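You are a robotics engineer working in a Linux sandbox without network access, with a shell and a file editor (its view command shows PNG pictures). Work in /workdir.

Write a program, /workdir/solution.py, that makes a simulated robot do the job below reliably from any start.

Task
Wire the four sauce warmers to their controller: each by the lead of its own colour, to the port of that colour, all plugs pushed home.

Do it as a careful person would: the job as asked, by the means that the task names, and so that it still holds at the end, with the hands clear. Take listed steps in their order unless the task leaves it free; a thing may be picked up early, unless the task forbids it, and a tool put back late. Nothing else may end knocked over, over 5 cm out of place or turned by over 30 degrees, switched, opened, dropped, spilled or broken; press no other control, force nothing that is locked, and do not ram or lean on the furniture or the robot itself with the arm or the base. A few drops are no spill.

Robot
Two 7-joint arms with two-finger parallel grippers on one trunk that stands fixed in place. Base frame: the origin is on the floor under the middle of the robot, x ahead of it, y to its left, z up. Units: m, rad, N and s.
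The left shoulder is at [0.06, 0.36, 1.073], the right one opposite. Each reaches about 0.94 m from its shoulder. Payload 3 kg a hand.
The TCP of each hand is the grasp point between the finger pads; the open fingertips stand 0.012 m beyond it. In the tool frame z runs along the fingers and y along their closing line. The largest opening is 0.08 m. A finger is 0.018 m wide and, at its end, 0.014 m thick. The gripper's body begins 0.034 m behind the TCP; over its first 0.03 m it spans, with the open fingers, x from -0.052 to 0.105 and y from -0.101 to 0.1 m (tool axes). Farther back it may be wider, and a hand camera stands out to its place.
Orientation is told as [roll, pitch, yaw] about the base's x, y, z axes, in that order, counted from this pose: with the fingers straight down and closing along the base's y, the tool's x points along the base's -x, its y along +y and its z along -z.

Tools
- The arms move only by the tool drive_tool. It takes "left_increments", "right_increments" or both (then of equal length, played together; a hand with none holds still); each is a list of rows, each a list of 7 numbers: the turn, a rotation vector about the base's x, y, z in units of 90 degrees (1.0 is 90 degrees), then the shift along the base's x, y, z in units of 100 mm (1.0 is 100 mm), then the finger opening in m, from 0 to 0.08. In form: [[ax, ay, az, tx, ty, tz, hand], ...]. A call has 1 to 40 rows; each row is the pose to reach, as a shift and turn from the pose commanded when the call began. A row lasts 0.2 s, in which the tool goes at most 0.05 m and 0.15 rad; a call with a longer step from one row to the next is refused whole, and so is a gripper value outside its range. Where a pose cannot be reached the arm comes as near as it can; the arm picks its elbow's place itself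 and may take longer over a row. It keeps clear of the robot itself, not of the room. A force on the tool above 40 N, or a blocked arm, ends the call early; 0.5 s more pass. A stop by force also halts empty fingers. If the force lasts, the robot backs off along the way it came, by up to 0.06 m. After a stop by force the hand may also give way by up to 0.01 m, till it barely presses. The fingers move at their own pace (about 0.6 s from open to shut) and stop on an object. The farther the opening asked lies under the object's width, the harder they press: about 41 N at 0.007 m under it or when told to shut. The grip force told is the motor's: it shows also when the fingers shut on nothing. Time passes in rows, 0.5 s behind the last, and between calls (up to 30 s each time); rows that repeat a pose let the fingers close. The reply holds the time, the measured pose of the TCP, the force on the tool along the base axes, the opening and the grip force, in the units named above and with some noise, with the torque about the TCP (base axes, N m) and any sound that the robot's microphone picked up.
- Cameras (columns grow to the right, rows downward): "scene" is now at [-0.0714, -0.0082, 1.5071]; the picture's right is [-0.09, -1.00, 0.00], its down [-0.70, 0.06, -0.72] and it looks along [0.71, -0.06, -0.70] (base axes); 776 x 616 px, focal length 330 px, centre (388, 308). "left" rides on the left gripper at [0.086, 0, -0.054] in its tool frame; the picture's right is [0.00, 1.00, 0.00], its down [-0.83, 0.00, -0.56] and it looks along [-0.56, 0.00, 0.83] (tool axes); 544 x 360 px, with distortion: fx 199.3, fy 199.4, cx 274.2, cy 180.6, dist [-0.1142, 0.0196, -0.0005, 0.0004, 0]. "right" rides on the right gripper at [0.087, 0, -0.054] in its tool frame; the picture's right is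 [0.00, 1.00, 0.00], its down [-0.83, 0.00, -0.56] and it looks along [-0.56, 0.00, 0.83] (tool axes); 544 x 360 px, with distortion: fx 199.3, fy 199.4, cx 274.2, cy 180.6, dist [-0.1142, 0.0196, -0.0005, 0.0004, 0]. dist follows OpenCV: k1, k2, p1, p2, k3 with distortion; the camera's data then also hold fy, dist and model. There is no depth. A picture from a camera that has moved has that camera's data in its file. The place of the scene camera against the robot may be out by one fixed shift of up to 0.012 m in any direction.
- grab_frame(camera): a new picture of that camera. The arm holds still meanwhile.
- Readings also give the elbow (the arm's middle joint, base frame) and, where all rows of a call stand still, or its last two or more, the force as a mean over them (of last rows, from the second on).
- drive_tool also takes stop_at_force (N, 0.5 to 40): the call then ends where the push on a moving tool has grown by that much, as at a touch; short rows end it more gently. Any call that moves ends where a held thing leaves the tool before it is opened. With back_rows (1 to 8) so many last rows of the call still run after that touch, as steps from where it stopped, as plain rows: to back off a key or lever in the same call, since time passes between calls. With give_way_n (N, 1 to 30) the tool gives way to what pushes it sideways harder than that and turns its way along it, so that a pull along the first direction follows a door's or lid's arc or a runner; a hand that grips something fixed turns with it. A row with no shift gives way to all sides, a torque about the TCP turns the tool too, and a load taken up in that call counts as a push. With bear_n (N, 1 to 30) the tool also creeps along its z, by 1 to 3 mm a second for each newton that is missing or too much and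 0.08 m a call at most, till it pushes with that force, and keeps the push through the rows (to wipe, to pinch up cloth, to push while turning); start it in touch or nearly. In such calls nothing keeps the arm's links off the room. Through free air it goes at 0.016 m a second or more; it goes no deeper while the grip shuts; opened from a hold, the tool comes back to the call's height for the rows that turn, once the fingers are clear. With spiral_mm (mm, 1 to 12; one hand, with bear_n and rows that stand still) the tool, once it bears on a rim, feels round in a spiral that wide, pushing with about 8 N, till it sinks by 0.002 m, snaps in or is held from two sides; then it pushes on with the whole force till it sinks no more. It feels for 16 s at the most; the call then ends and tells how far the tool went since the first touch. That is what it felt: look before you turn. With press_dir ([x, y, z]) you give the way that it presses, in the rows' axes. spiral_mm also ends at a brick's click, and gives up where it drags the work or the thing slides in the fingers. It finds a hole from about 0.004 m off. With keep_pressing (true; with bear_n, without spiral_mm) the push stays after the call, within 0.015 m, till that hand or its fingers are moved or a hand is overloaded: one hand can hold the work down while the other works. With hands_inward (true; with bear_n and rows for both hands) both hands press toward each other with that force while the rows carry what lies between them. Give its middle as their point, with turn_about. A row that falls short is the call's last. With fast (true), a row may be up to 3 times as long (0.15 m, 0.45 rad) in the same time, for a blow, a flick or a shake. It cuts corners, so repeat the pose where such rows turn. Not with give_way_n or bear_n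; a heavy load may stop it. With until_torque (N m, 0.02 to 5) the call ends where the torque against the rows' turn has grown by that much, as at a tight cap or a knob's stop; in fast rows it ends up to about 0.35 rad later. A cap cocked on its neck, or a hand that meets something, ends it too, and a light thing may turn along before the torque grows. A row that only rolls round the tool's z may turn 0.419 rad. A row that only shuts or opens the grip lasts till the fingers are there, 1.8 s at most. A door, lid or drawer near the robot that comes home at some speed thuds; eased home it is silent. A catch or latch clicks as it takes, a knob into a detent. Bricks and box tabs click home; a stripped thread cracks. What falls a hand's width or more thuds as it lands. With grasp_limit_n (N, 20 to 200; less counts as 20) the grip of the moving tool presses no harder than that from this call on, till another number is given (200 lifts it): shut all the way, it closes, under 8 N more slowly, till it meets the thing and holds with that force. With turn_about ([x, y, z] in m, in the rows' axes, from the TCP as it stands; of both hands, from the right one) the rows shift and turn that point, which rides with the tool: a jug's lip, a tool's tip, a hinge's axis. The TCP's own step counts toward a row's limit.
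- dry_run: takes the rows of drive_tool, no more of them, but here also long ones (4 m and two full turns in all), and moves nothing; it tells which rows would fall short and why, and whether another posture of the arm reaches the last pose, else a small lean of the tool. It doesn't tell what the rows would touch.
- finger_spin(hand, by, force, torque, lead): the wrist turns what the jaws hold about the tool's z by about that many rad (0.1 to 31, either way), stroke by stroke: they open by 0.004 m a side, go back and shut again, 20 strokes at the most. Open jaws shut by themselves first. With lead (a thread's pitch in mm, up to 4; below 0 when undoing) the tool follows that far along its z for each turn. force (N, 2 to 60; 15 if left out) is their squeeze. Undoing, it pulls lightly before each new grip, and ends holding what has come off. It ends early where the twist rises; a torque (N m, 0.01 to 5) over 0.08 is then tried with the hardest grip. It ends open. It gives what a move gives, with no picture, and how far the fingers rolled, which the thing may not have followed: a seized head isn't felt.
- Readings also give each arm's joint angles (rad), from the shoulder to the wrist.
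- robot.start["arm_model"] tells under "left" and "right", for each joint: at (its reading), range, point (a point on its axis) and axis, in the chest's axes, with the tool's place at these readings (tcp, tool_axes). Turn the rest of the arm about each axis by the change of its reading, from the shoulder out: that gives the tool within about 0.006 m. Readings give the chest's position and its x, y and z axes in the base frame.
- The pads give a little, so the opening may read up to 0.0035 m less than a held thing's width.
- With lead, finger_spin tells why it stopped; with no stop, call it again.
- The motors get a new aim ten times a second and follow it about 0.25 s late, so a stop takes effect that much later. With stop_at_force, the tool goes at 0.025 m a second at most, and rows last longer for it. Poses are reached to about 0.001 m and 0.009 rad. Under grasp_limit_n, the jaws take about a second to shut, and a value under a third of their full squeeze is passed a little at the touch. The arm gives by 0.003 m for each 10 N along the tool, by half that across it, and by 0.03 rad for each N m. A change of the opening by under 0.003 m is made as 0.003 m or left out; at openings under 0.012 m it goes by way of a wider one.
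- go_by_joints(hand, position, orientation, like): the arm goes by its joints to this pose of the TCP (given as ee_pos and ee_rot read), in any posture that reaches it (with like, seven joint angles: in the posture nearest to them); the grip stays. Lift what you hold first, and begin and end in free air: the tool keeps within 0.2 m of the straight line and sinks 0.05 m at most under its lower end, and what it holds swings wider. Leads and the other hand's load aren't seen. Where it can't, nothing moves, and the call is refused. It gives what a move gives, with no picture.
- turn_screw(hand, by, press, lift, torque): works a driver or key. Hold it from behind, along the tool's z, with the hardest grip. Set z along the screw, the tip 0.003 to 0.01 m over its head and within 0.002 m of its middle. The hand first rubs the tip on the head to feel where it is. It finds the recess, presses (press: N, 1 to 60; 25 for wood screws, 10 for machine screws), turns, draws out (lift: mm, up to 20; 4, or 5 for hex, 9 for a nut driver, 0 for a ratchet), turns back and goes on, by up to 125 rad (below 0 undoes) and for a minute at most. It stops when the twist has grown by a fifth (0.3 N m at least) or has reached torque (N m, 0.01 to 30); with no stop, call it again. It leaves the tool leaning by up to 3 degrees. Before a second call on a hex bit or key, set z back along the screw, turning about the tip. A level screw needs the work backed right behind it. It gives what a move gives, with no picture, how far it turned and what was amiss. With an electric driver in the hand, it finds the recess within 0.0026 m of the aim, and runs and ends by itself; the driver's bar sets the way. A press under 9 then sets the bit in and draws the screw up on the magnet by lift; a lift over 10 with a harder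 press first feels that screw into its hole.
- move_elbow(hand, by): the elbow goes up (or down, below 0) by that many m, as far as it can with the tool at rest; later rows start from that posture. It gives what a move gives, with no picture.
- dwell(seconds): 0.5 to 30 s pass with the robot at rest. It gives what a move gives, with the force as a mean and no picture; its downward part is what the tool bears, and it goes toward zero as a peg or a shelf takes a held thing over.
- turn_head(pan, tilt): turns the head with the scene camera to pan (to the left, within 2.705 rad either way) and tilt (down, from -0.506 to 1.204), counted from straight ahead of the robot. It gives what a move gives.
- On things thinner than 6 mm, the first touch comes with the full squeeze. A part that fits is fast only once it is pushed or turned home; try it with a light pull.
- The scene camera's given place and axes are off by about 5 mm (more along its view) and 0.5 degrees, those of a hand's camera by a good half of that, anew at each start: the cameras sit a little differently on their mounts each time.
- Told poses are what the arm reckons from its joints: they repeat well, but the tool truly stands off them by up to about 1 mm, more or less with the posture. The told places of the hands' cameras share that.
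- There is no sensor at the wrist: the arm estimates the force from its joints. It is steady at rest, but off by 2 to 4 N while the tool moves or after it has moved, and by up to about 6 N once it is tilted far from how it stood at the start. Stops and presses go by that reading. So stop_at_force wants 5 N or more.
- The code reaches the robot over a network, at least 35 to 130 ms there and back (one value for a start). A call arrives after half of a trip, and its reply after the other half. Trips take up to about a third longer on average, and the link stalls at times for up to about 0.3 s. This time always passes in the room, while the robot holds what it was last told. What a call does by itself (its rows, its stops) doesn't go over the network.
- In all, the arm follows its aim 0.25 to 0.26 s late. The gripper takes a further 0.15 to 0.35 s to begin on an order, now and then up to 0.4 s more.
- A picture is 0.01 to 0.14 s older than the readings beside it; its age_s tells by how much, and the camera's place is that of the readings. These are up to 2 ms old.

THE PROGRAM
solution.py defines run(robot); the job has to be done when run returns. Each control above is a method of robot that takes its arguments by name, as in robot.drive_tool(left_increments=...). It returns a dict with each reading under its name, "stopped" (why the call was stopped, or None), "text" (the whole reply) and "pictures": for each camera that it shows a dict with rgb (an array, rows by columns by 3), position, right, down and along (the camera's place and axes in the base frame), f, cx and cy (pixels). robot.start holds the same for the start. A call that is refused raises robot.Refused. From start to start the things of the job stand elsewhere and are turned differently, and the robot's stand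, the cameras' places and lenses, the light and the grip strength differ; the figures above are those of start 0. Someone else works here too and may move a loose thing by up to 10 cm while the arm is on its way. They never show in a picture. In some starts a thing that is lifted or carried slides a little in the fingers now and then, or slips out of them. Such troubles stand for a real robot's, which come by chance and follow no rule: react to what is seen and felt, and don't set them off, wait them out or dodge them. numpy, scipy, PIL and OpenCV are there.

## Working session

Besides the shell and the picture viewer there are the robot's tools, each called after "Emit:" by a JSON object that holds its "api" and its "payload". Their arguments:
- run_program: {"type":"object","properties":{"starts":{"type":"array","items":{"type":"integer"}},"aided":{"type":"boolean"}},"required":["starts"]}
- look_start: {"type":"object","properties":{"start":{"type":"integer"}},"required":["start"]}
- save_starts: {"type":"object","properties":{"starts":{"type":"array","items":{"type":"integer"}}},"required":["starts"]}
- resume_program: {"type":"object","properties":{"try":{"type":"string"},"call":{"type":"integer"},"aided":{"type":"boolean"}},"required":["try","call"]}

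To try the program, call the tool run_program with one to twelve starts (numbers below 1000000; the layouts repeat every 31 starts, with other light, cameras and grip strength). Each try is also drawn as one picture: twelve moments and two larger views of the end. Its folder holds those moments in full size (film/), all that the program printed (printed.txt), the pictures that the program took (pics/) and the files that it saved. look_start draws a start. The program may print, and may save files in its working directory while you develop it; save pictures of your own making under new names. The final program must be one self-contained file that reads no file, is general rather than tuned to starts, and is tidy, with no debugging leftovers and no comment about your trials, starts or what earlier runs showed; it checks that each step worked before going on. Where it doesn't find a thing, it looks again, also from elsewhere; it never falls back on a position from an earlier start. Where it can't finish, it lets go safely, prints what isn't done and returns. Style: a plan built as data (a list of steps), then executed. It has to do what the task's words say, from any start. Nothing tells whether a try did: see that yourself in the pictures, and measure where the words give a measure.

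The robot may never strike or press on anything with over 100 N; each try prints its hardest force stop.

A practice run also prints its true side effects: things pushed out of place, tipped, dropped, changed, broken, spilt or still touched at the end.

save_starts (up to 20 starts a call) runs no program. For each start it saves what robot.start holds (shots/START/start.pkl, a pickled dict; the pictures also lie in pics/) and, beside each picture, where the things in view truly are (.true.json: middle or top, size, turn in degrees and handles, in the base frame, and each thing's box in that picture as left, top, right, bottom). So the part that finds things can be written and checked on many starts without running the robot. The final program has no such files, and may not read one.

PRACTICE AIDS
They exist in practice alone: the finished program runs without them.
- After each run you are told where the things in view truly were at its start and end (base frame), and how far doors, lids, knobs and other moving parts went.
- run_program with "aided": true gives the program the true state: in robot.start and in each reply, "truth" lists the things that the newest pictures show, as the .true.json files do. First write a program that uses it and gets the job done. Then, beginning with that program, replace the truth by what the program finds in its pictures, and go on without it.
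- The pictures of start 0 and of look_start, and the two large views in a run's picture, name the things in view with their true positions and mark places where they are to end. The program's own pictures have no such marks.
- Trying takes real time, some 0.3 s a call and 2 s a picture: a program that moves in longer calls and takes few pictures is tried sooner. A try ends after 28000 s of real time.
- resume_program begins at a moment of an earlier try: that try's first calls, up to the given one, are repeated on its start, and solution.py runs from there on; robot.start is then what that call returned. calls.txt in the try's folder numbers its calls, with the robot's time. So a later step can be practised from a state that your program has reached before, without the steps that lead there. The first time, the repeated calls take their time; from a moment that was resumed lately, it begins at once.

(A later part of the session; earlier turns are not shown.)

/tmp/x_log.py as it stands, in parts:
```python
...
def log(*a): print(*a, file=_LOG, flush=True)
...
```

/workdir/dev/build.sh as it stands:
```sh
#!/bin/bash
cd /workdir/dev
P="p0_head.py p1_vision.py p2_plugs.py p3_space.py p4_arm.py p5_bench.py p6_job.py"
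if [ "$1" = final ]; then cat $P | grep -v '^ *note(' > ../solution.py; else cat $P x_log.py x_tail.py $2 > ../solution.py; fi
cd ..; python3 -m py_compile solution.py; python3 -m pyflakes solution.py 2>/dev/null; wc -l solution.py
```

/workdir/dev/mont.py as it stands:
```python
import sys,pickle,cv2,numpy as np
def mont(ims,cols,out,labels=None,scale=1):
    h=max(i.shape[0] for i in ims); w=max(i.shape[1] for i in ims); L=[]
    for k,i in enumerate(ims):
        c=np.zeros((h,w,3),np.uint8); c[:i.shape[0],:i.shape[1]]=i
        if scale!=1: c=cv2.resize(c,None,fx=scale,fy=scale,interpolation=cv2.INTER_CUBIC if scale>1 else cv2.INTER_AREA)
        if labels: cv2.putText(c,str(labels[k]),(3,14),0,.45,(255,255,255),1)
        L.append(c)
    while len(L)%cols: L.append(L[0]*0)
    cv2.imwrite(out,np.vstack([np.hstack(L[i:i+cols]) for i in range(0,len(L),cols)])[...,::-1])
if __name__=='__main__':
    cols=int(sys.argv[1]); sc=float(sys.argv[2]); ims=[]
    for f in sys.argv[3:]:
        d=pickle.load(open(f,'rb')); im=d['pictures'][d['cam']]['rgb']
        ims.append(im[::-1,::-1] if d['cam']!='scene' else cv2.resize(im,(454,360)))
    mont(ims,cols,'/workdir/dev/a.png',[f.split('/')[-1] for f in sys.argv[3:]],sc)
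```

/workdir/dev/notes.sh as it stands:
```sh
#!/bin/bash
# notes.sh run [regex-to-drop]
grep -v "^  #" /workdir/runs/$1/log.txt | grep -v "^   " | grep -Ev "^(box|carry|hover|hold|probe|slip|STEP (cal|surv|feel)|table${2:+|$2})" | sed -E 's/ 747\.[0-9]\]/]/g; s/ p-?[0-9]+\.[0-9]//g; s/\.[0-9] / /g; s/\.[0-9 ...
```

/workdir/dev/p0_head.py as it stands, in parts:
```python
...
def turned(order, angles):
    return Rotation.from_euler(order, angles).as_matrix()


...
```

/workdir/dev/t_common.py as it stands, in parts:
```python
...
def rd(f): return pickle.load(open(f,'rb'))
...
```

View /workdir/dev/a.png

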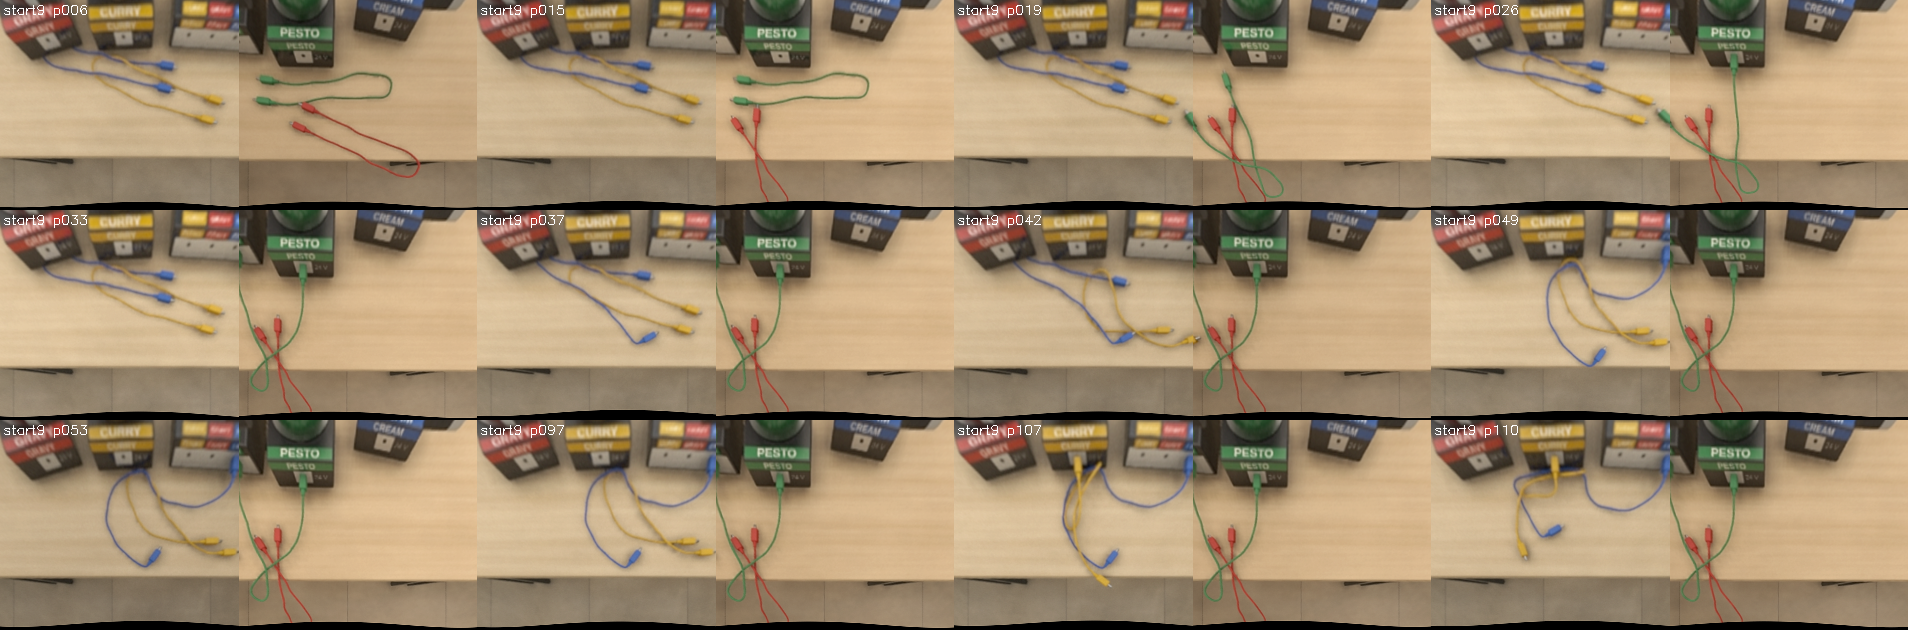

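```bash
cd /workdir/dev && ./notes.sh 016_start17; python3 seq.py 016_start17:0:999:12; cd ../runs; awk '/^STEP connect the yellow warmer/{s=1} /^STEP connect the yellow port/{s=0} s' 016_start9/log.txt | grep -E "^   push|^seat|^probe|^slip|^box" | cut -c1-120 | head -60
```

```text
STEP connect the green warmer @22 p8
fetch the green warmer green[709 -145 746] y67 green[666 -132 746] y70 | way @30 p11
take green[709 -145 746] y67 1.0574 right G(a0 u-0.22 t0.15 r-0.23 c1 e0) @31 p11
seat the green warmer 0.0058 False @82 p15
seat the green warmer 0.0059 False @99 p16
seat the green warmer 0.0054 False @116 p17
seat the green warmer 0.0053 False @133 p18
STEP connect the green port @133 p18
fetch the green port green[663 -137 746] y66 | way @141 p21
take green[663 -137 746] y66 0.5075 right G(a0 u0.00 t0.30 r-0.12 c1 e0) @142 p21
seat the green port 0.0005 True @172 p25
STEP connect the blue port @172 p25
fetch the blue port blue[705 -58 746] y242 blue[666 -36 746] y242 | way blue[666 -36 746] y242 @180 p28
take blue[666 -36 746] y242 0.6150 right G(a0 u0.45 t0.30 r0.12 c1 e0) @186 p28
put blue[629 -36 746] y-92 0.0262 0.0000 @193 p29
fetch the blue port blue[704 -58 746] y242 blue[622 -59 746] y247 | way @206 p32
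take blue[704 -58 746] y242 0.8632 right G(a0 u0.22 t0.00 r0.23 c1 e0) @208 p32
haul stop [2 5 -2. ] 0.0118 @216 p33
TROUBLE the blue port the right hand met something on its way down @221 p34
put blue[694 -160 746] y-6 0.0152 0.0000 @221 p34
haul stop [1 4 -1] 0.0118 @223 p34
haul stop [1 3 -1] 0.0118 @224 p34
haul stop [2 6 -2] 0.0118 @225 p34
fetch the blue port blue[617 -61 746] y251 blue[683 -165 746] y149 | way @237 p37
take blue[617 -61 746] y251 0.0000 right G(a0 u0.00 t0.30 r0.00 c1 e0) @239 p37
seat the blue port 0.0003 True @269 p41
STEP connect the blue warmer @269 p41
fetch the blue warmer blue[685 -163 746] y337 | way @277 p44
take blue[685 -163 746] y337 0.0000 right G(a0 u0.00 t0.30 r0.00 c1 e0) @278 p44
haul stop [2 5 -2] 0.0130 @286 p45
haul stop [0 6 -2] 0.0130 @288 p45
haul stop [0 6 -2] 0.0130 @289 p45
TROUBLE the blue warmer the right hand or its lead is caught @290 p45
put blue[681 -289. 746] y-22 0.0000 0.0000 @290 p45
haul stop [1 5 -2. ] 0.0130 @292 p45
haul stop [1. 6 -1] 0.0130 @293 p45
fetch the blue warmer blue[693 -214 746] y355 | way @306 p48
take blue[693 -214 746] y355 1.0837 right G(a-10 u-0.45 t0.30 r0.00 c5 e0) @307 p48
haul stop [1 5 -1] 0.0123 @316 p49
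haul stop [1 7 -3. ] 0.0123 @317 p49
haul stop [2 8 -2] 0.0123 @318 p49
TROUBLE the blue warmer the right hand or its lead is caught @319 p49
put blue[668 -299 746] y-32 0.0000 0.0000 @319 p49
haul stop [1 4 -1] 0.0123 @321 p49
haul stop [1 6 -2] 0.0123 @322 p49
fetch the blue warmer blue[686 -224 746] y342 | way @336 p52
take blue[686 -224 746] y342 0.5705 right G(a-10 u0.00 t0.30 r0.00 c1 e0) @337 p52
haul stop [1 6 -2] 0.0129 @346 p53
haul stop [0 5 -1] 0.0129 @347 p53
haul stop [1 7 -2] 0.0129 @348 p53
haul stop [0 8. -1] 0.0129 @349 p53
TROUBLE the blue warmer the right hand or its lead is caught @350 p53
put blue[681 -302 746] y-19 0.0000 0.0000 @350 p53
haul stop [0 5 -1] 0.0129 @352 p53
haul stop [1 7 -2] 0.0129 @353 p53
fetch the blue warmer blue[684 -230 746] y342 | way @366 p56
take blue[684 -230 746] y342 0.6276 right G(a-10 u0.00 t0.30 r0.00 c5 e0) @367 p56
haul stop [2 6 -1] 0.0123 @376 p57
haul stop [3. 8 -2] 0.0123 @377 p57
TROUBLE the blue warmer the right hand or its lead is caught @378 p57
box yellow [771.2 235.7 775.5] y3.1 -> [773.6 238.7 773.7] y2.8 @627 p100
slip -0.0010 0.0120 @629 p101
probe 0.0000 [-0.5 -0.8 -0.2] @631 p101
   push -1.6 [-0.6  0.9  0.4]  0.0 -0.1 
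   push -0.1 [-2.6  0.7  1.1]  0.0 0.1 
   push 1.2 [-6.3  1.   1.5]  0.0 -0.2 
   push 2.2 [-8.9  2.6  3.4]  0.0 0.0 
   push 3.0 [-13.9   3.    5.7]  1.2 0.0 
   push 3.5 [-16.7   3.9   9.5]  3.7 -0.3 
   push 3.7 [-18.3   3.4  12.4]  5.9 -1.4 
   push 4.1 [-23.6   4.   14.3]  7.3 -2.2 
   push 4.3 [-28.1   5.   18.1]  9.6 -3.2 
box yellow [773.6 238.7 773.7] y2.8 -> [774.3 238.  773. ] y3.0 @647 p102
seat the yellow warmer 0.0047 False @647 p102
   push 5.0 [-6.5  1.3  1.5]  0.0 0.1 
   push 5.0 [-14.1   2.7   4.3]  1.0 0.1 
   push 5.0 [-19.6   3.2  10.4]  3.5 0.0 
   push 5.0 [-24.7   3.2  14.9]  6.0 0.0 
   push 5.6 [-28.6   4.4  18.1]  8.1 -0.5 
box yellow [774.3 238.  773. ] y3.0 -> [774.  238.  773.1] y3.2 @664 p103
seat the yellow warmer 0.0048 False @664 p103
   push 5.0 [-6.6  1.   1.5]  0.0 0.1 
   push 5.1 [-14.    2.5   5. ]  1.0 0.1 
   push 5.1 [-20.    2.4  11.1]  3.5 0.1 
   push 5.1 [-24.8   3.6  14.8]  6.0 0.0 
   push 5.5 [-29.1   4.5  18.3]  8.1 -0.7 
box yellow [774.  238.  773.1] y3.2 -> [773.8 238.  773.2] y3.1 @681 p104
seat the yellow warmer 0.0048 False @681 p104
   push 5.0 [-6.3  1.1  1.4]  0.0 0.0 
   push 5.1 [-14.3   2.7   5. ]  1.0 0.0 
   push 5.1 [-18.7   3.9   8.8]  3.5 0.0 
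   push 5.1 [-24.5   4.1  15. ]  6.0 -0.1 
   push 5.3 [-28.7   5.1  18.5]  8.0 -0.4 
box yellow [773.8 238.  773.2] y3.1 -> [774.1 238.3 773. ] y2.9 @698 p105
seat the yellow warmer 0.0050 False @698 p105
```

View /workdir/dev/a.png

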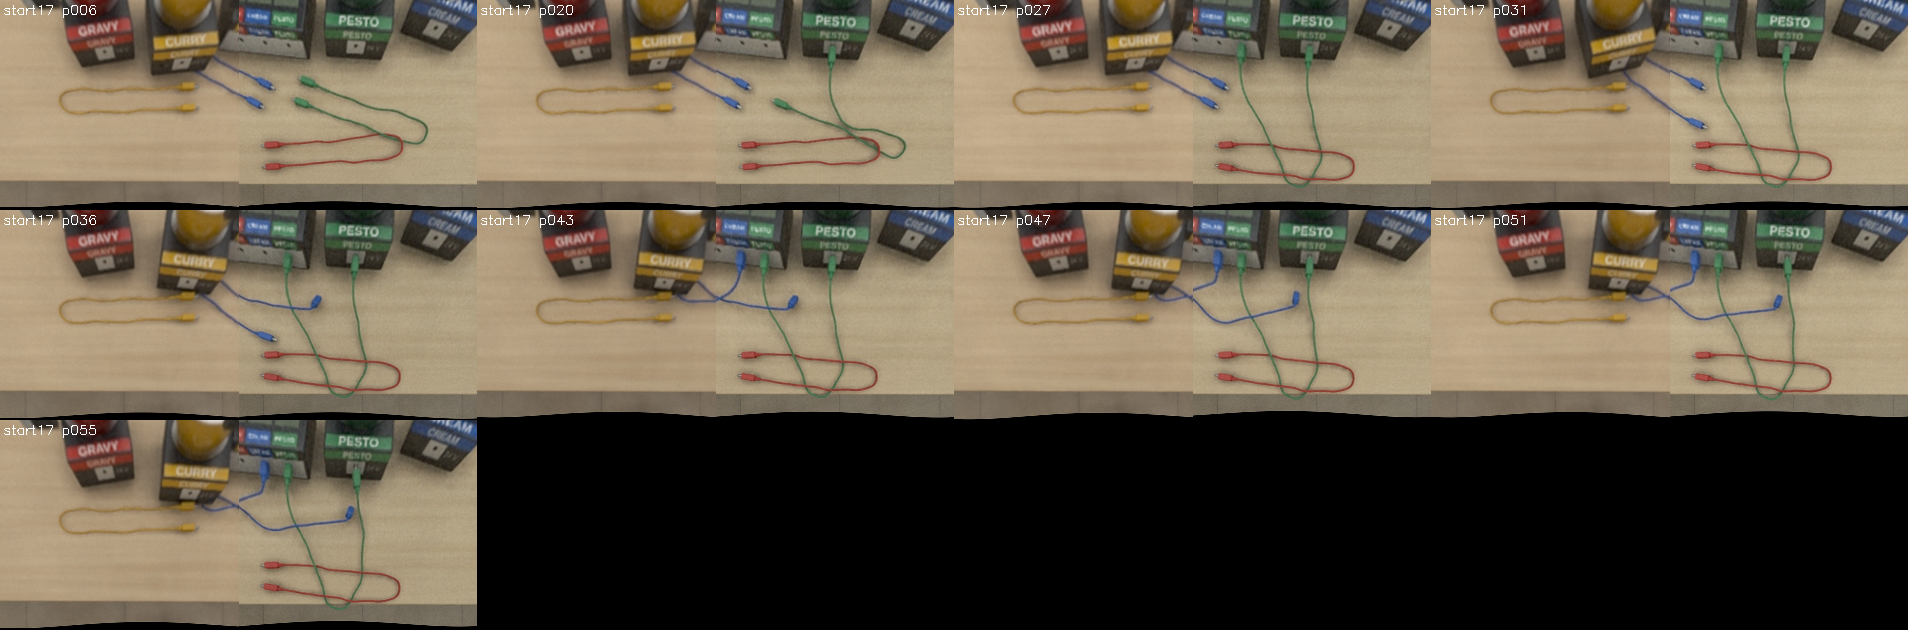

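```bash
cd /workdir/dev && cat > t_push.py <<'EOF'
import re,sys,glob,numpy as np
def pushes(run):
    cur=[];out=[];first=False
    for l in open(f'/workdir/runs/{run}/log.txt'):
        if l.startswith('probe'): first=True
        m=re.match(r'   push (\S+) \[(.*?)\] (snap)?',l)
        if m: cur.append((float(m[1]),*map(float,m[2].split()),bool(m[3])))
        m=re.match(r'seat the (\w+ \w+) (\S+)',l)
        if m and cur: out.append((m[1],m[2],first,np.array(cur))); cur=[]; first=False
    return out
if __name__=='__main__':
  for d in sorted(glob.glob('/workdir/runs/'+sys.argv[1]+'*')):
    run=d.split('/')[-1]; s=run+':'
    for name,gap,first,a in pushes(run):
        k=np.flatnonzero(a[:,4])
        nm=name.split()[0][0]+name.split()[1][0]+('' if first else '+')
        if len(k):
            i=np.argmax(-a[:k[0]+1,1]) if k[0] else 0
            j=max(k[0]-1,0)
            s+=f' {nm} S{-a[j,1]:.0f}/{a[j,3]:.0f}@{a[j,0]:.0f}'
        else:
            i=np.argmax(-a[:,1]); s+=f' {nm} x{-a[i,1]:.0f}/{a[i,3]:.0f}@{a[i,0]:.0f}'
        s+=f'({float(gap)*1000:.0f})' if gap!='None' else '(-)'
    print(s)
EOF
python3 t_push.py 015; python3 t_push.py 016
```

```text
015_start0: yp S13/5@6(1) yw S8/0@6(2) rp S14/7@7(2) gp S12/2@6(2) gw S14/9@7(2) bp x22/10@11(2) bw S16/7@6(0)
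015_start1: yp S10/7@6(3) yw S11/5@6(3) rp S21/4@5(1) rw S14/4@6(2) gp S14/7@7(1) gw S10/4@4(0) bp S14/9@7(2) bw S16/4@6(3) yp S8/0@4(2)
015_start12: yp S18/8@6(1) yw S12/4@6(2) rp S16/6@7(1) rw S11/4@6(1) gp x18/9@14(4) gp+ S16/5@7(1) gw S13/6@10(1) bp S13/5@6(2)
015_start16: yp S15/8@7(2) rw S17/11@6(2) gw S13/6@3(1)
015_start17: yp S10/5@4(3) yw x17/7@9(8) yw+ x20/9@11(6) yw+ x21/8@16(5) yw+ x22/9@12(3) rp S16/8@5(2) gp S15/7@5(2) gw S14/2@4(1) yp x18/3@2(4) yp+ x25/9@9(3) yw+ S17/5@8(2)
015_start2: yp S12/7@4(3) rp S8/2@5(3) gp S10/4@7(2) gw S18/6@4(2) bp S15/8@6(1) bw S10/4@4(2) rw S9/4@7(1)
015_start20: yp S11/2@6(3) yw S9/5@5(3) rp S7/-0@7(2) rw S12/3@4(2) gp S9/4@6(1) gw S16/4@6(1) bp S16/4@4(2) yp+ x26/8@8(4) yp+ x21/8@16(4) yp+ x21/11@17(4) yp+ x19/8@16(4) yp+ x22/9@14(4) yp+ x26/12@11(3)
015_start26: yp S12/7@7(4) yp+ x26/9@14(3) rp S18/8@4(2) rw S17/6@4(1) gp S8/2@7(2) gw S20/6@3(2) bp S9/3@6(2) bw S18/4@2(2)
015_start3: yp S16/5@7(2) yw S9/0@9(2) rp x26/8@13(6) rp+ S14/5@9(2) gp S14/4@8(2) gw S10/7@8(1) bp x20/7@13(5) bp+ x20/8@13(5) bp+ x23/9@14(3) yp+ x23/11@14(4) yp+ x20/9@13(4) yp+ x22/9@13(4) yp+ x23/12@12(2) bp+ x21/9@9(3)
015_start5: yp S9/2@6(3) yw S17/5@6(3) gp S15/6@6(2) gw S17/4@10(0) bp x26/10@11(6) bp+ x20/8@12(4) bp+ x20/9@11(5) bp+ x21/8@11(5) bp+ x20/6@14(4) bp+ x18/6@15(3) yw+ x26/10@12(4) yw+ x22/11@11(2)
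015_start8: yp S10/6@6(1) yw S11/6@6(1) rp x28/8@15(4) rp+ x21/8@8(3) gp S14/8@5(2) gw S12/4@2(1) rp+ S16/4@6(1) rw x26/9@9(4) rw+ x17/6@5(4) rw+ x19/9@13(4) rw+ x20/9@5(4) rw+ x21/10@17(4) bp S14/9@8(1) bw S11/5@5(2)
015_start9: yp S8/0@5(3) yw S17/6@5(2) rp S14/9@6(2) rw S8/4@4(2) gp S12/4@5(2) yp+ x31/11@11(3) gw S10/5@6(0) bp x25/5@6(9) bp+ x18/8@12(12) bp+ x17/4@16(12) bp+ x17/5@9(13) bp+ x18/7@13(-) bp S17/7@6(1)
016_start0: gw S12/8@8(1) gp S15/11@8(1) bp x25/15@4(5) bp+ x30/20@6(4) bp+ S26/18@6(2) bw S14/11@6(1) yw S13/8@7(1) yp S8/5@4(2) rp S16/12@6(2)
016_start17: gw x28/16@5(6) gw+ x27/18@5(6) gw+ x30/20@5(5) gw+ x30/19@5(5) gp S17/7@5(0) bp S16/9@5(0)
016_start5: gw x28/18@6(3) gw+ x29/17@7(3) gp S14/8@5(1) bp S15/5@4(2) yw S10/5@3(2) yp S20/4@3(2)
016_start9: gw S13/10@5(1) gp S10/4@4(1) bp S18/11@10(1) yw x28/18@4(5) yw+ x29/18@6(5) yw+ x29/18@6(5) yw+ x29/18@5(5) yp S10/6@7(2)
```

```bash
cd /workdir/runs && for r in 016_start17 016_start5; do awk '/^STEP connect the green warmer/{s=1} /^STEP connect the green port/{s=0} s' $r/log.txt | grep -E "^   push|^seat|^probe|^slip|^box|^hold|^hover|^take" | cut -c1-120 | awk '/^seat/{n++} n<1 || /^seat/'; done
```

```text
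box green [ 756.4 -239.7  773. ] y-3.8 -> [ 756.  -238.5  775.8] y-3.9 @30 p11
take green[ 709.1 -145.1  746.8] y67 p-0.1 1.0574 right G(a0 u-0.22 t0.15 r-0.23 c1 e0) @31 p11
hover green[ 709.2 -144.8  747. ] y67 p-0.9 0.9028 @35 p12
hold [  2.1   0.  -15.6] 0.0120 @38 p12
box green [ 756.  -238.5  775.8] y-3.9 -> [ 758.2 -238.7  774.1] y-4.1 @42 p13
slip 0.0031 0.0120 @44 p14
probe 0.0000 [-0.3 -0.6  0.1] @46 p14
   push -1.6 [-0.4 -0.4  0. ]  0.0 0.5 
   push -0.2 [-3.9 -0.4  2.1]  0.0 0.4 
   push 1.2 [-6.7 -0.2  2.8]  0.0 0.3 
   push 2.1 [-10.8   1.2   3.5]  0.0 0.6 
   push 2.8 [-13.7  -0.6   7. ]  2.2 0.5 
   push 2.9 [-18.7  -2.2  10.3]  4.0 -0.4 
probe -0.0030 [-0.  -0.2  0.5] @55 p14
   push -1.2 [-0.9 -0.1  0.4]  0.0 0.2 
   push -1.1 [-6.  -0.9  0.9]  0.0 0.4 
   push -1.0 [-12.   -1.7   2.5]  0.0 0.6 
probe 0.0030 [ 0.3 -0.6 -0. ] @61 p14
   push -1.8 [-4.8 -0.6  2.2]  0.0 -0.3 
   push -1.8 [-10.9  -1.5   2.9]  0.0 -0.2 
probe 0.0000 [0.1 0.1 0.3] @66 p14
   push -1.1 [0.1 0.2 0.1]  0.0 -0.4 
   push 0.4 [-3.5 -1.2  0.7]  0.0 -0.6 
   push 0.8 [-5.9 -1.5  0.8]  0.0 -0.5 
   push 1.9 [-8.6 -2.5  2.2]  0.0 -0.4 
   push 3.0 [-13.9  -1.4   2.7]  0.0 -0.3 
   push 3.2 [-18.1  -2.3   6.4]  2.5 -0.4 
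   push 3.6 [-23.8  -4.   12.4]  5.0 -1.1 
   push 3.8 [-24.4  -2.6  15.5]  7.5 -1.5 
   push 4.9 [-27.5  -2.4  16.2]  9.3 -3.3 
   push 5.1 [-4.4 -0.9  3.3]  10.7 -3.4 
box green [ 758.2 -238.7  774.1] y-4.1 -> [ 758.3 -238.9  774.1] y-4.3 @82 p15
seat the green warmer 0.0058 False @82 p15
seat the green warmer 0.0059 False @99 p16
seat the green warmer 0.0054 False @116 p17
seat the green warmer 0.0053 False @133 p18
box controller [783.8  92.7 777.4] y5.3 -> [784.8  94.1 774.5] y5.0 @30 p11
take green[714.  -25.6 746.7] y78 p-0.1 1.8558 right G(a-5 u0.00 t0.00 r-0.33 c1 e0) @32 p11
hover green[714.4 -25.4 744.5] y79 p-1.8 0.8750 @36 p12
hold [  4.5   0.  -16. ] 0.0117 @39 p12
box controller [784.8  94.1 774.5] y5.0 -> [787.6  92.6 773.4] y5.2 @52 p15
take green[683.6  21.  746.7] y52 p-0.1 0.9934 left G(a0 u0.00 t0.30 r-0.12 c1 e0) @53 p15
hover green[682.8  21.1 748.9] y51 p-2.0 0.8750 @57 p16
hold [  3.4  -0.  -11.3] 0.0120 @60 p16
box green [763.2 -83.  775. ] y2.3 -> [766.1 -85.1 774.5] y2.4 @64 p17
box blue [ 805.4 -245.5  775.6] y-18.3 -> [ 807.1 -248.1  775.5] y-16.7 @64 p17
slip -0.0004 0.0120 @66 p18
probe 0.0000 [-0. -0. -0.] @68 p18
   push -1.7 [-2.6  1.1 -1.7]  0.0 -0.6 
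   push 0.3 [-4.1  1.6 -1.4]  0.0 -0.9 
   push 1.2 [-6.4  2.3 -0.8]  0.0 -1.2 
   push 2.1 [-12.1   4.6   0.4]  0.0 -1.0 
   push 2.5 [-13.9   5.8   3.5]  2.5 -1.2 
   push 4.3 [-15.1   8.4   8.4]  5.0 -1.2 
   push 4.9 [-19.1   8.2   9.2]  6.8 -1.4 
   push 5.1 [-22.5  10.7  13.3]  9.3 -1.6 
   push 5.8 [-26.1  10.7  17.4]  11.8 -2.7 
   push 6.5 [-28.5   9.4  17.7]  12.6 -3.0 
box green [766.1 -85.1 774.5] y2.4 -> [765.9 -85.5 773.8] y2.3 @85 p19
seat the green warmer 0.0032 False @85 p19
seat the green warmer 0.0032 True @104 p20
```

```bash
cd /workdir/dev && python3 - <<'EOF'
from t_common import *
import glob
for n in (14,15,16,18):
    f=glob.glob(f'/workdir/runs/016_start17/p{n:03d}*')[0]; d=rd(f)
    print(n,[ {k:v for k,v in t.items() if k!='box'} for t in d['truth'] if t['name'] in('green plug','pesto warmer')], d['right_ee_pos'], d['right_ee_rot'])
print(list(d.keys()))
EOF
sed -n '/^  #4[4-9] /p;/^  #5[0-3] /p' ../runs/016_start17/log.txt | cut -c1-200; cat t_common.py | head -40; sed -n 1,163p p2_plugs.py | sed -n '100,163p'
```

```text
14 [{'name': 'green plug', 'centre': [0.666, -0.135, 0.746], 'size': [0.013, 0.013, 0.048], 'yaw': -95.0, 'tilt': 90, 'foot_top_z': [0.74, 0.753]}, {'name': 'green plug', 'centre': [0.722, -0.236, 0.775], 'size': [0.013, 0.013, 0.048], 'yaw': 88.0, 'tilt': 90, 'foot_top_z': [0.768, 0.782]}, {'name': 'pesto warmer', 'centre': [0.822, -0.244, 0.808], 'size': [0.115, 0.13, 0.136], 'yaw': -94.0, 'tilt': 0, 'foot_top_z': [0.74, 0.876]}] [0.7191, -0.2352, 0.7904] [-0.002, -0.15, -0.068]
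15 [{'name': 'green plug', 'centre': [0.664, -0.138, 0.746], 'size': [0.013, 0.013, 0.048], 'yaw': -121.0, 'tilt': 90, 'foot_top_z': [0.74, 0.753]}, {'name': 'green plug', 'centre': [0.739, -0.238, 0.773], 'size': [0.013, 0.013, 0.048], 'yaw': -9.0, 'tilt': 94, 'foot_top_z': [0.764, 0.781]}, {'name': 'pesto warmer', 'centre': [0.823, -0.244, 0.808], 'size': [0.115, 0.13, 0.136], 'yaw': -94.0, 'tilt': 0, 'foot_top_z': [0.74, 0.876]}] [0.7155, -0.2354, 0.8648] [0.002, -0.098, -0.073]
16 [{'name': 'green plug', 'centre': [0.664, -0.138, 0.746], 'size': [0.013, 0.013, 0.048], 'yaw': -118.0, 'tilt': 90, 'foot_top_z': [0.74, 0.753]}, {'name': 'green plug', 'centre': [0.739, -0.238, 0.772], 'size': [0.013, 0.013, 0.048], 'yaw': -4.0, 'tilt': 94, 'foot_top_z': [0.764, 0.781]}, {'name': 'pesto warmer', 'centre': [0.823, -0.244, 0.808], 'size': [0.115, 0.13, 0.136], 'yaw': -94.0, 'tilt': 0, 'foot_top_z': [0.74, 0.876]}] [0.7149, -0.2363, 0.8651] [-0.002, -0.1, -0.073]
18 [{'name': 'green plug', 'centre': [0.664, -0.138, 0.746], 'size': [0.013, 0.013, 0.048], 'yaw': -124.0, 'tilt': 90, 'foot_top_z': [0.74, 0.753]}, {'name': 'green plug', 'centre': [0.739, -0.238, 0.772], 'size': [0.013, 0.013, 0.048], 'yaw': -6.0, 'tilt': 94, 'foot_top_z': [0.764, 0.781]}, {'name': 'pesto warmer', 'centre': [0.823, -0.244, 0.808], 'size': [0.115, 0.13, 0.136], 'yaw': -94.0, 'tilt': 0, 'foot_top_z': [0.74, 0.876]}] [0.7158, -0.2362, 0.8655] [0.003, -0.098, -0.071]
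['stopped', 'text', 'clock', 'left_ee_pos', 'left_ee_rot', 'left_wrist_force', 'left_wrist_torque', 'left_opening', 'left_grip_force', 'left_joint angles', 'left_elbow', 'right_ee_pos', 'right_ee_rot', 'right_wrist_force', 'right_wrist_torque', 'right_opening', 'right_grip_force', 'right_joint angles', 'right_elbow', 'chest position', 'chest axes', 'head pan, tilt', 'truth', 'pictures', 'arm_model', "left joints allow a turn about the tool's z of", 'left_mean force', 'right_mean force', "right joints allow a turn about the tool's z of", 'stopped in row 20 (left hand)', 'stops so far', 'stopped in row 2 (right hand)', 'taken', 'cam']
  #44 pic 14 right
  #45 [72.3 2s] r3 [0.7278, -0.2361, 0.7905] [0.005, -0.15, -0.078] F [-1.7, 1.1, 0.9] op 0.012   
  #46 [73.3 2s] r2 [0.7293, -0.2372, 0.7874] [-0.003, -0.15, -0.068] F [-0.2, 1.1, 1.6] op 0.012   
  #47 [74.2 2s] r2 [0.731, -0.2371, 0.7879] [-0.002, -0.15, -0.067] F [-0.6, 0.7, 1.6] op 0.012   
  #48 [75.2 2s] r2 [0.7324, -0.237, 0.7878] [-0.004, -0.15, -0.068] F [-4.1, 1.0, 3.7] op 0.012   
  #49 [76.2 2s] r2 [0.7338, -0.237, 0.7877] [-0.004, -0.149, -0.068] F [-6.9, 1.4, 4.4] op 0.0118   
  #50 [77.1 2s] r2 [0.7347, -0.237, 0.788] [-0.004, -0.147, -0.068] F [-10.9, 3.1, 5.1] op 0.0118   
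  #51 [78.1 2s] r2 [0.7354, -0.2373, 0.7879] [-0.004, -0.149, -0.068] F [-13.9, 1.5, 8.6] op 0.0118   
  #52 [79.1 2s] r2 [0.7356, -0.2368, 0.787] [-0.004, -0.145, -0.068] F [-19.0, 0.2, 11.9] op 0.0118   
  #53 [80.0 1s] r2 [0.7356, -0.2368, 0.7869] [-0.001, -0.15, -0.068] F [-0.9, 0.9, 3.0] op 0.0118   
import sys,pickle,glob,time,json; sys.path.insert(0,'/workdir/dev')
for _f in ('p0_head','p1_vision','p2_plugs','p3_space'):
    try: exec(compile(open(f'/workdir/dev/{_f}.py').read(),_f,'exec'))
    except FileNotFoundError: pass
from mont import mont
A=np.array
np.set_printoptions(precision=1,suppress=True,linewidth=200)
STARTS=[0,1,3,5,7,10,13,17,20,23,28,29]
def rd(f): return pickle.load(open(f,'rb'))
def mkview(d,eyes): return View(d['pictures'][d['cam']],eyes[d['cam']],d[d['cam']+'_opening'])
def session(s):
    st=rd(f'/workdir/shots/{s}/start.pkl'); eyes={h:Eye(st,h) for h in HANDS}
    D={f.split('/')[-1][:-4]:rd(f) for f in sorted(glob.glob(f'/workdir/runs/009_start{s}/p0*.pkl'))}
    for h in HANDS:
        ov=[d for k,d in D.items() if 'over' in k and d['cam']==h][0]
        eyes[h].cast=measure_cast(mkview(ov,eyes),.74)
        m=calibrate_mount([mkview(d,eyes) for k,d in D.items() if '_cal_' in k and d['cam']==h][:2])
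        if m is None: print('cal failed',s,h)
        else: eyes[h].mount=m
    T={}
    for d in list(D.values())[::-1]:
        for t in d['truth']: T[t['name'] if 'plug' not in t['name'] else (t['name'],round(t['centre'][0]*50),round(t['centre'][1]*50))]=t
    return eyes,D,T
NAMES={'red':'gravy warmer','yellow':'curry warmer','green':'pesto warmer','blue':'cream warmer','controller':'warmer controller'}
def truebox(t):
    a=math.radians(t['yaw']+90); c=A(t['centre'])-heading(a)*t['size'][1]/2; c[2]=.7742; return c,a

def layout(s):
    T={}
    for f in glob.glob(f'/workdir/shots/{s}/pics/*.true.json'):
        j=json.load(open(f)); j=j if isinstance(j,list) else j.get('things',j)
        for t in j: T[(t['name'],tuple(t['centre']))]=t
    T=list(T.values()); boxes={}; plugs=[]
    for c,n in NAMES.items():
        for t in T:
            if t['name']==n: boxes[c]=Box((c,) if c!='controller' else ('yellow','red','blue','green'),*truebox(t))
    for c in COLOURS:
        P=[A(t['centre']) for t in T if t['name']==c+' plug']; L=[A(t['centre']) for t in T if t['name']==c+' lead']
        if len(P)==2:
            d=P[0]-P[1]; n=A([d[1],-d[0],0]); n*=np.sign(n@(P[0]-L[0]))
    view = view.seen_from(Pose(np.zeros(3), 0.0, hold.tilt).place)
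    step = 0.00025
    heights = np.arange(0.016, -0.02, -step)
    rear = grid([-PLUG_HALF_LENGTH], np.arange(-0.009, 0.0091, 0.0005), heights) + hold.offset
    width = 0.0005 * view.look_up(hold.colour, rear)[0].reshape(-1, len(heights)).sum(0)
    body = ramp(width, 0.0075, 0.0115)
    score, row = max((body[row - 24:row].mean() - 0.5 * body[row:row + 12].mean(), row)
                     for row in range(24, len(heights) - 12))
    edge = heights[row - 8] - step * body[row - 8:row + 8].sum()
    return edge + PLUG_HALF_WIDTH - PLUG_ROUNDING if score > 0.7 else None


def measure_seat(views, box, colour):
    """How far the plug of a colour stands out of its socket on a box; None if there is none."""
    views = [view.seen_from(np.linalg.inv(box.place) @ view.tool) for view in views]
    y = box.offsets()[box.colours.index(colour)]
    fits = [fit_plug(views, Plug(colour, np.array([-PLUG_HALF_LENGTH - gap, y, 0.0]), 0.0),
                     [0.003, 0.0007, 0.0003, 0.04, 0.04], (3, 2)) for gap in (0.0, 0.004, 0.008)]
    plug, agreeing = max(fits, key=lambda fit: fit[1])
    return -plug.origin[0] - PLUG_HALF_LENGTH if agreeing > 0.5 else None


def seen_leads(views, colours, points):
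    """How plainly the nearest view shows a lead of these colours at each point, 0 to 1."""
    shown = np.zeros(points.shape[:-1])
    middle = points.reshape(-1, 3).mean(0)
    for view in sorted(views, key=lambda view: -np.linalg.norm(view.camera[:3, 3] - middle)):
        pixels = view.project(points)
        value = np.max([sample(view.maps[colour + " lead"], pixels) for colour in colours], axis=0)
        shown = np.where(sample(view.clear, pixels) > 0.99, value, shown)
    return shown


def trace_lead(views, plug, length, table_z):
    """Follow a lead from a plug's tail. Returns spots on it, each heading back to the plug."""
    ahead = np.arange(0.002, 0.03, 0.002)
    point = plug.origin - PLUG_TAIL * heading(plug.yaw)
    yaw, spots, lost = plug.yaw, [], 0
    while len(spots) * TRACE_STEP < length and lost < 7:
        point[2] = max(table_z + LEAD_RADIUS, point[2] - 0.35 * TRACE_STEP)
        turns, bends = grid(np.linspace(-0.4, 0.4, 9), np.linspace(-36, 36, 9)).T
        yaws = yaw + turns[:, None] + bends[:, None] * ahead
        arcs = point - 0.002 * np.cumsum(np.stack([np.cos(yaws), np.sin(yaws), 0 * yaws], -1), axis=1)
        shown = seen_leads(views, [plug.colour], arcs)
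        best = np.argmax(shown.mean(1) - 0.25 * np.abs(turns) - 0.002 * np.abs(bends))
        point, yaw = arcs[best, 1], yaws[best, 1]
        lost = 0 if shown[best, 1] > 0.3 else lost + 1
        spots.append(Plug(plug.colour, point.copy(), yaw))
    return spots[:len(spots) - lost]


def find_table_edge(views, table_z):
    """Two points on the near edge of the table, which is lighter than the floor."""
    def contrast(ends):
        line = np.linspace([ends[0], -0.35, table_z], [ends[1], 0.35, table_z], 60)
        steps = []
        for view in views:
            (top, on), (floor, off) = (view.look_up("light", line + [x, 0, 0]) for x in (0.004, -0.004))
            steps.extend(np.clip(top - floor, -0.3, 0.3)[on & off])
        return np.sum(steps)

    guesses = grid(np.arange(0.42, 0.62, 0.004), np.arange(-0.04, 0.041, 0.005)) @ [[1, 1], [-1, 1]]
    right, left = max(guesses, key=contrast)
    return np.array([right, -0.35, table_z]), np.array([left, 0.35, table_z])
```

```bash
cd /workdir/dev && cat > e_push.py <<'EOF'

def _run(spy):
    H='right'; r=spy.start
    yaw=r[H+'_ee_rot'][2]; ax=turned('z',yaw); p0=np.array(r[H+'_ee_pos'])
    def mv(d,n=2,**k):
        return spy.drive_tool(**{H+'_increments':[[0,0,0,*map(float,ax@np.array(d)/100),0.0]]*n},**k)
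    def truth():
        t=spy.grab_frame(camera=H)['truth']
        log('T',[(x['name'][:7],x['centre'],x['yaw'],x['tilt']) for x in t if 'pesto' in x['name'] or x['name']=='green plug' and x['centre'][2]>.76])
    truth(); z=0; y=0
    for dy,dz in ((0,2.5),(0,1.5),(0,3.5),(0,.5),(0,4.5),(1.2,2.5),(-1.2,2.5),(0,2.5)):
        r=mv([0,dy-y,dz-z]); z=dz; y=dy; f0=np.array(r[H+'_wrist_force']); t0=np.array(r[H+'_wrist_torque']); x=0
        log('dy dz',dy,dz,'f0',f0)
        while True:
            r=mv([1.5,0,0]); x+=1.5
            p=(np.array(r[H+'_ee_pos'])-p0)@ax*1000; f=(np.array(r[H+'_wrist_force'])-f0)@ax
            log('  ',np.round(p,1),np.round(f,1),np.round((np.array(r[H+'_wrist_torque'])-t0)@ax,2),'snap' if 'snap' in r['text'] else '')
            if p[0]>9 or f[0]<-17 or x>15: break
        r=mv([-x/2,0,0]); log('   back',np.round((np.array(r[H+'_wrist_force'])-f0)@ax,1)); mv([-x/2,0,0])
        truth()
EOF
./build.sh dev e_push.py
```

```text
1906 solution.py
```

Emit:
{"api": "resume_program", "payload": {"try": "016_start17", "call": 46, "aided": true}}

```text
start 17: the program ran to its end; ended at 134 s after 71 calls; force stops 0; side effects: sw green lead b is still touched; picture: runs/017_start17/film.png
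truly, at the start (base frame, m): red lead middle [0.571, -0.223, 0.743]; red plug middle [0.537, -0.076, 0.746], turned 141.0 degrees; red plug middle [0.581, -0.073, 0.746], turned -178.0 degrees; yellow lead middle [0.673, 0.256, 0.742]; yellow plug middle [0.655, 0.106, 0.746], turned -177.0 degrees; yellow plug middle [0.699, 0.107, 0.746], turned -33.0 degrees; green lead middle [0.638, -0.28, 0.743]; green plug middle [0.667, -0.133, 0.746], turned -122.0 degrees; green plug middle [0.71, -0.145, 0.746], turned -36.0 degrees; blue lead middle [0.758, 0.083, 0.742]; blue plug middle [0.667, -0.037, 0.746], turned -64.0 degrees; blue plug middle [0.706, -0.058, 0.746], turned -87.0 degrees; curry warmer middle [0.792, 0.133, 0.809], turned -84.0 degrees; pesto warmer middle [0.822, -0.244, 0.808], turned -94.0 degrees; gravy warmer middle [0.812, 0.284, 0.808], turned -80.0 degrees; cream warmer middle [0.851, -0.409, 0.808], turned -111.0 degrees
truly, at the end (base frame, m): red lead middle [0.57, -0.223, 0.743]; red plug middle [0.537, -0.076, 0.746], turned -126.0 degrees; red plug middle [0.581, -0.073, 0.746], turned 160.0 degrees; yellow lead middle [0.673, 0.256, 0.742]; yellow plug middle [0.655, 0.106, 0.746], turned -177.0 degrees; yellow plug middle [0.699, 0.107, 0.746], turned -33.0 degrees; green lead middle [0.622, -0.286, 0.748]; green plug middle [0.666, -0.136, 0.746], turned -132.0 degrees; green plug middle [0.736, -0.239, 0.774], turned 107.0 degrees; blue lead middle [0.758, 0.083, 0.742]; blue plug middle [0.667, -0.037, 0.746], turned -64.0 degrees; blue plug middle [0.706, -0.058, 0.746], turned -87.0 degrees; pesto warmer middle [0.818, -0.244, 0.808], turned -93.0 degrees; warmer controller middle [0.827, -0.057, 0.771], turned -97.0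 degrees; cream warmer middle [0.851, -0.409, 0.808], turned -111.0 degrees; curry warmer middle [0.792, 0.133, 0.809], turned -84.0 degrees
```

```bash
cd /workdir/runs && grep -v "^  #" 017_start17/log.txt | cut -c1-150
```

```text
T [('green p', [0.732, -0.238, 0.773], 88.0, 90), ('pesto w', [0.822, -0.244, 0.808], -94.0, 0)]
dy dz 0 2.5 f0 [0.3 0.6 0.2]
   [1.6 0.2 1.6] [-1.   1.9 -0.3] [-0.06 -0.05  0.07] 
   [2.3 0.5 1.5] [-3.2  1.7 -1.7] [-0.1   0.03 -0.03] 
   [3.6 0.3 1.7] [-5.2  2.6 -2.2] [-0.21 -0.03  0.03] 
   [4.1 0.3 1.7] [-7.1  1.2 -1.6] [-0.01 -0.03 -0.05] 
   [5.  0.5 1.7] [-8.6 -0.1 -0.5] [ 0.05  0.13 -0.02] 
   [5.7 0.4 1.5] [-11.4  -0.9   0.5] [-0.03  0.12  0.  ] 
   [6.5 0.3 1.8] [-14.9  -0.8   0.8] [-0.03  0.1  -0.04] 
   [8.6 0.6 1.7] [-16.2  -0.1   2. ] [-0.1   0.09 -0.14] 
   [9.1 0.5 1.9] [-16.4   0.4   1.3] [-0.12  0.   -0.07] 
   back [ 5.3  2.1 -4.8]
T [('green p', [0.737, -0.239, 0.774], 96.0, 89), ('pesto w', [0.819, -0.244, 0.808], -93.0, 0)]
dy dz 0 1.5 f0 [14.1  1.1 -4.4]
   [ 4.5 -0.5  1.6] [-6.3 -0.7  1.9] [-0.01  0.06 -0.02] 
   [ 4.5 -0.5  1.6] [-9.9 -1.6  4.5] [-0.02  0.05 -0.03] 
   [ 4.5 -0.4  1.6] [-14.4  -2.7   7.2] [-0.05  0.05 -0.07] 
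   [ 4.6 -0.4  1.7] [-17.3  -3.1   7.9] [-0.06  0.07 -0.07] 
   back [-11.4  -2.7   6.1]
T [('green p', [0.737, -0.239, 0.774], 93.0, 90), ('pesto w', [0.819, -0.244, 0.808], -93.0, 0)]
dy dz 0 3.5 f0 [13.7 -0.1 -4.3]
   [ 4.5 -0.4  1.6] [-2.4 -0.4 -0.4] [ 0.07 -0.06 -0.06] 
   [ 4.5 -0.4  1.6] [-6.4 -0.8  2. ] [ 0.05 -0.06 -0.07] 
   [ 4.5 -0.4  1.7] [-12.3  -1.9   3.9] [ 0.04 -0.02 -0.09] 
   [ 4.6 -0.4  1.8] [-15.3  -2.3   4.6] [ 0.05  0.   -0.1 ] 
   [ 4.6 -0.3  1.9] [-21.5  -3.    6.5] [ 0.03  0.06 -0.11] 
   back [-9.5 -2.   2.5]
T [('green p', [0.737, -0.239, 0.774], 99.0, 89), ('pesto w', [0.818, -0.244, 0.808], -93.0, 0)]
dy dz 0 0.5 f0 [11.  -0.6 -1.3]
   [ 4.1 -0.3  1.5] [-3.4 -0.4  1.1] [-0.    0.03 -0.01] 
   [ 4.2 -0.3  1.6] [-10.4  -1.4   4.6] [-0.    0.05 -0.03] 
   [ 4.2 -0.2  1.6] [-13.5  -1.6   5.6] [-0.01  0.07 -0.03] 
   [ 4.3 -0.2  1.7] [-19.5  -2.2   7.4] [-0.03  0.11 -0.05] 
   back [-11.   -1.5   4.8]
T [('green p', [0.737, -0.239, 0.774], 95.0, 90), ('pesto w', [0.818, -0.244, 0.808], -93.0, 0)]
dy dz 0 4.5 f0 [11.5 -0.8 -5.8]
   [ 3.6 -0.1  2. ] [-3.6 -0.6  0.6] [-0.01  0.03 -0.01] 
   [ 3.6 -0.1  2.1] [-9.7 -1.3  2.5] [-0.03  0.08 -0.03] 
   [ 3.6 -0.1  2.1] [-12.8  -1.6   3.2] [-0.03  0.11 -0.03] 
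   [ 3.7 -0.   2.2] [-19.1  -2.3   5.2] [-0.03  0.16 -0.05] 
   back [-10.1  -1.6   2.6]
T [('green p', [0.736, -0.239, 0.774], 109.0, 89), ('pesto w', [0.818, -0.244, 0.808], -93.0, 0)]
dy dz 1.2 2.5 f0 [ 8.4 -3.9 -2.1]
   [3.5 0.  1.9] [-3.1 -0.6  1.1] [-0.    0.03 -0.01] 
   [3.6 0.  2. ] [-9.2 -1.2  3. ] [-0.02  0.07 -0.02] 
   [3.6 0.1 2. ] [-12.3  -1.5   3.6] [-0.04  0.08 -0.03] 
   [3.7 0.2 2.1] [-18.5  -2.3   5.6] [-0.04  0.15 -0.04] 
   back [-9.1 -1.2  2.7]
T [('green p', [0.736, -0.238, 0.774], 107.0, 89), ('pesto w', [0.818, -0.244, 0.808], -93.0, 0)]
dy dz -1.2 2.5 f0 [ 9.9  1.1 -2.6]
   [ 3.5 -0.2  1.9] [-3.3 -0.3  1. ] [-0.    0.02  0.  ] 
   [ 3.5 -0.2  2. ] [-8.9  1.1  3.1] [0.02 0.05 0.02] 
   [ 3.6 -0.2  2. ] [-12.1  -0.5   4. ] [0.   0.08 0.  ] 
   [ 3.6 -0.2  2.1] [-18.1   0.3   5.6] [0.01 0.13 0.02] 
   back [-9.3 -0.6  2.9]
T [('green p', [0.736, -0.239, 0.774], 105.0, 89), ('pesto w', [0.818, -0.244, 0.808], -93.0, 0)]
dy dz 0 2.5 f0 [ 9.5 -0.5 -1.8]
   [ 3.5 -0.1  1.9] [-3.1 -0.4  0.8] [-0.01  0.02 -0.01] 
   [ 3.5 -0.1  2. ] [-8.8 -2.2  2.8] [-0.03  0.05 -0.04] 
   [ 3.5 -0.1  2. ] [-11.7  -2.5   3.5] [-0.05  0.08 -0.07] 
   [3.6 0.  2.1] [-17.8  -3.3   5.3] [-0.05  0.14 -0.08] 
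   back [-8.7 -2.3  2.5]
T [('green p', [0.736, -0.239, 0.774], 107.0, 89), ('pesto w', [0.818, -0.244, 0.808], -93.0, 0)]
```

```bash
cd /workdir/dev && cat > e_push.py <<'EOF'

def _run(spy):
    H='right'; r=spy.start
    yaw=r[H+'_ee_rot'][2]; ax=turned('z',yaw); p0=np.array(r[H+'_ee_pos'])
    PIN=np.array([0,0,-0.0155])
    def mv(d,n=2,**k):
        return spy.drive_tool(**{H+'_increments':[[0,0,0,*map(float,ax@np.array(d)/100),0.0]]*n},**k)
    def truth():
        t=spy.grab_frame(camera=H)['truth']
        log('T',[(x['name'][:7],x['centre'],x['yaw'],x['tilt']) for x in t if 'pesto' in x['name'] or x['name']=='green plug' and x['centre'][2]>.76])
    def show(r):
        p=(np.array(r[H+'_ee_pos'])-p0)@ax*1000; f=(np.array(r[H+'_wrist_force'])-f0)@ax
        log('  ',np.round(p,1),np.round(f,1),np.round((np.array(r[H+'_wrist_torque']))@ax,2),r[H+'_ee_rot'],'snap' if 'snap' in r['text'] else '', r['stopped'] or '')
        return p,f
    r=mv([0,0,2.5]); f0=np.array(r[H+'_wrist_force'])
    while True:
        p,f=show(mv([1.5,0,0]))
        if f[0]<-10: break
    truth()
    for k in range(10):
        a=0.14
        rows=[[*map(float,ax[:,0]*s*a/(math.pi/2)),0,0,0,0.0] for s in (1,1,0,-1,-1,0,1,1,0,-1,-1,0,0)]
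        log('twist'); p,f=show(spy.drive_tool(**{H+'_increments':rows},turn_about=PIN.tolist()))
        if k%3==2: truth()
        while f[0]>-10 and p[0]<16: p,f=show(mv([1.0,0,0]))
    truth()
EOF
./build.sh dev e_push.py
```

```text
1912 solution.py
```

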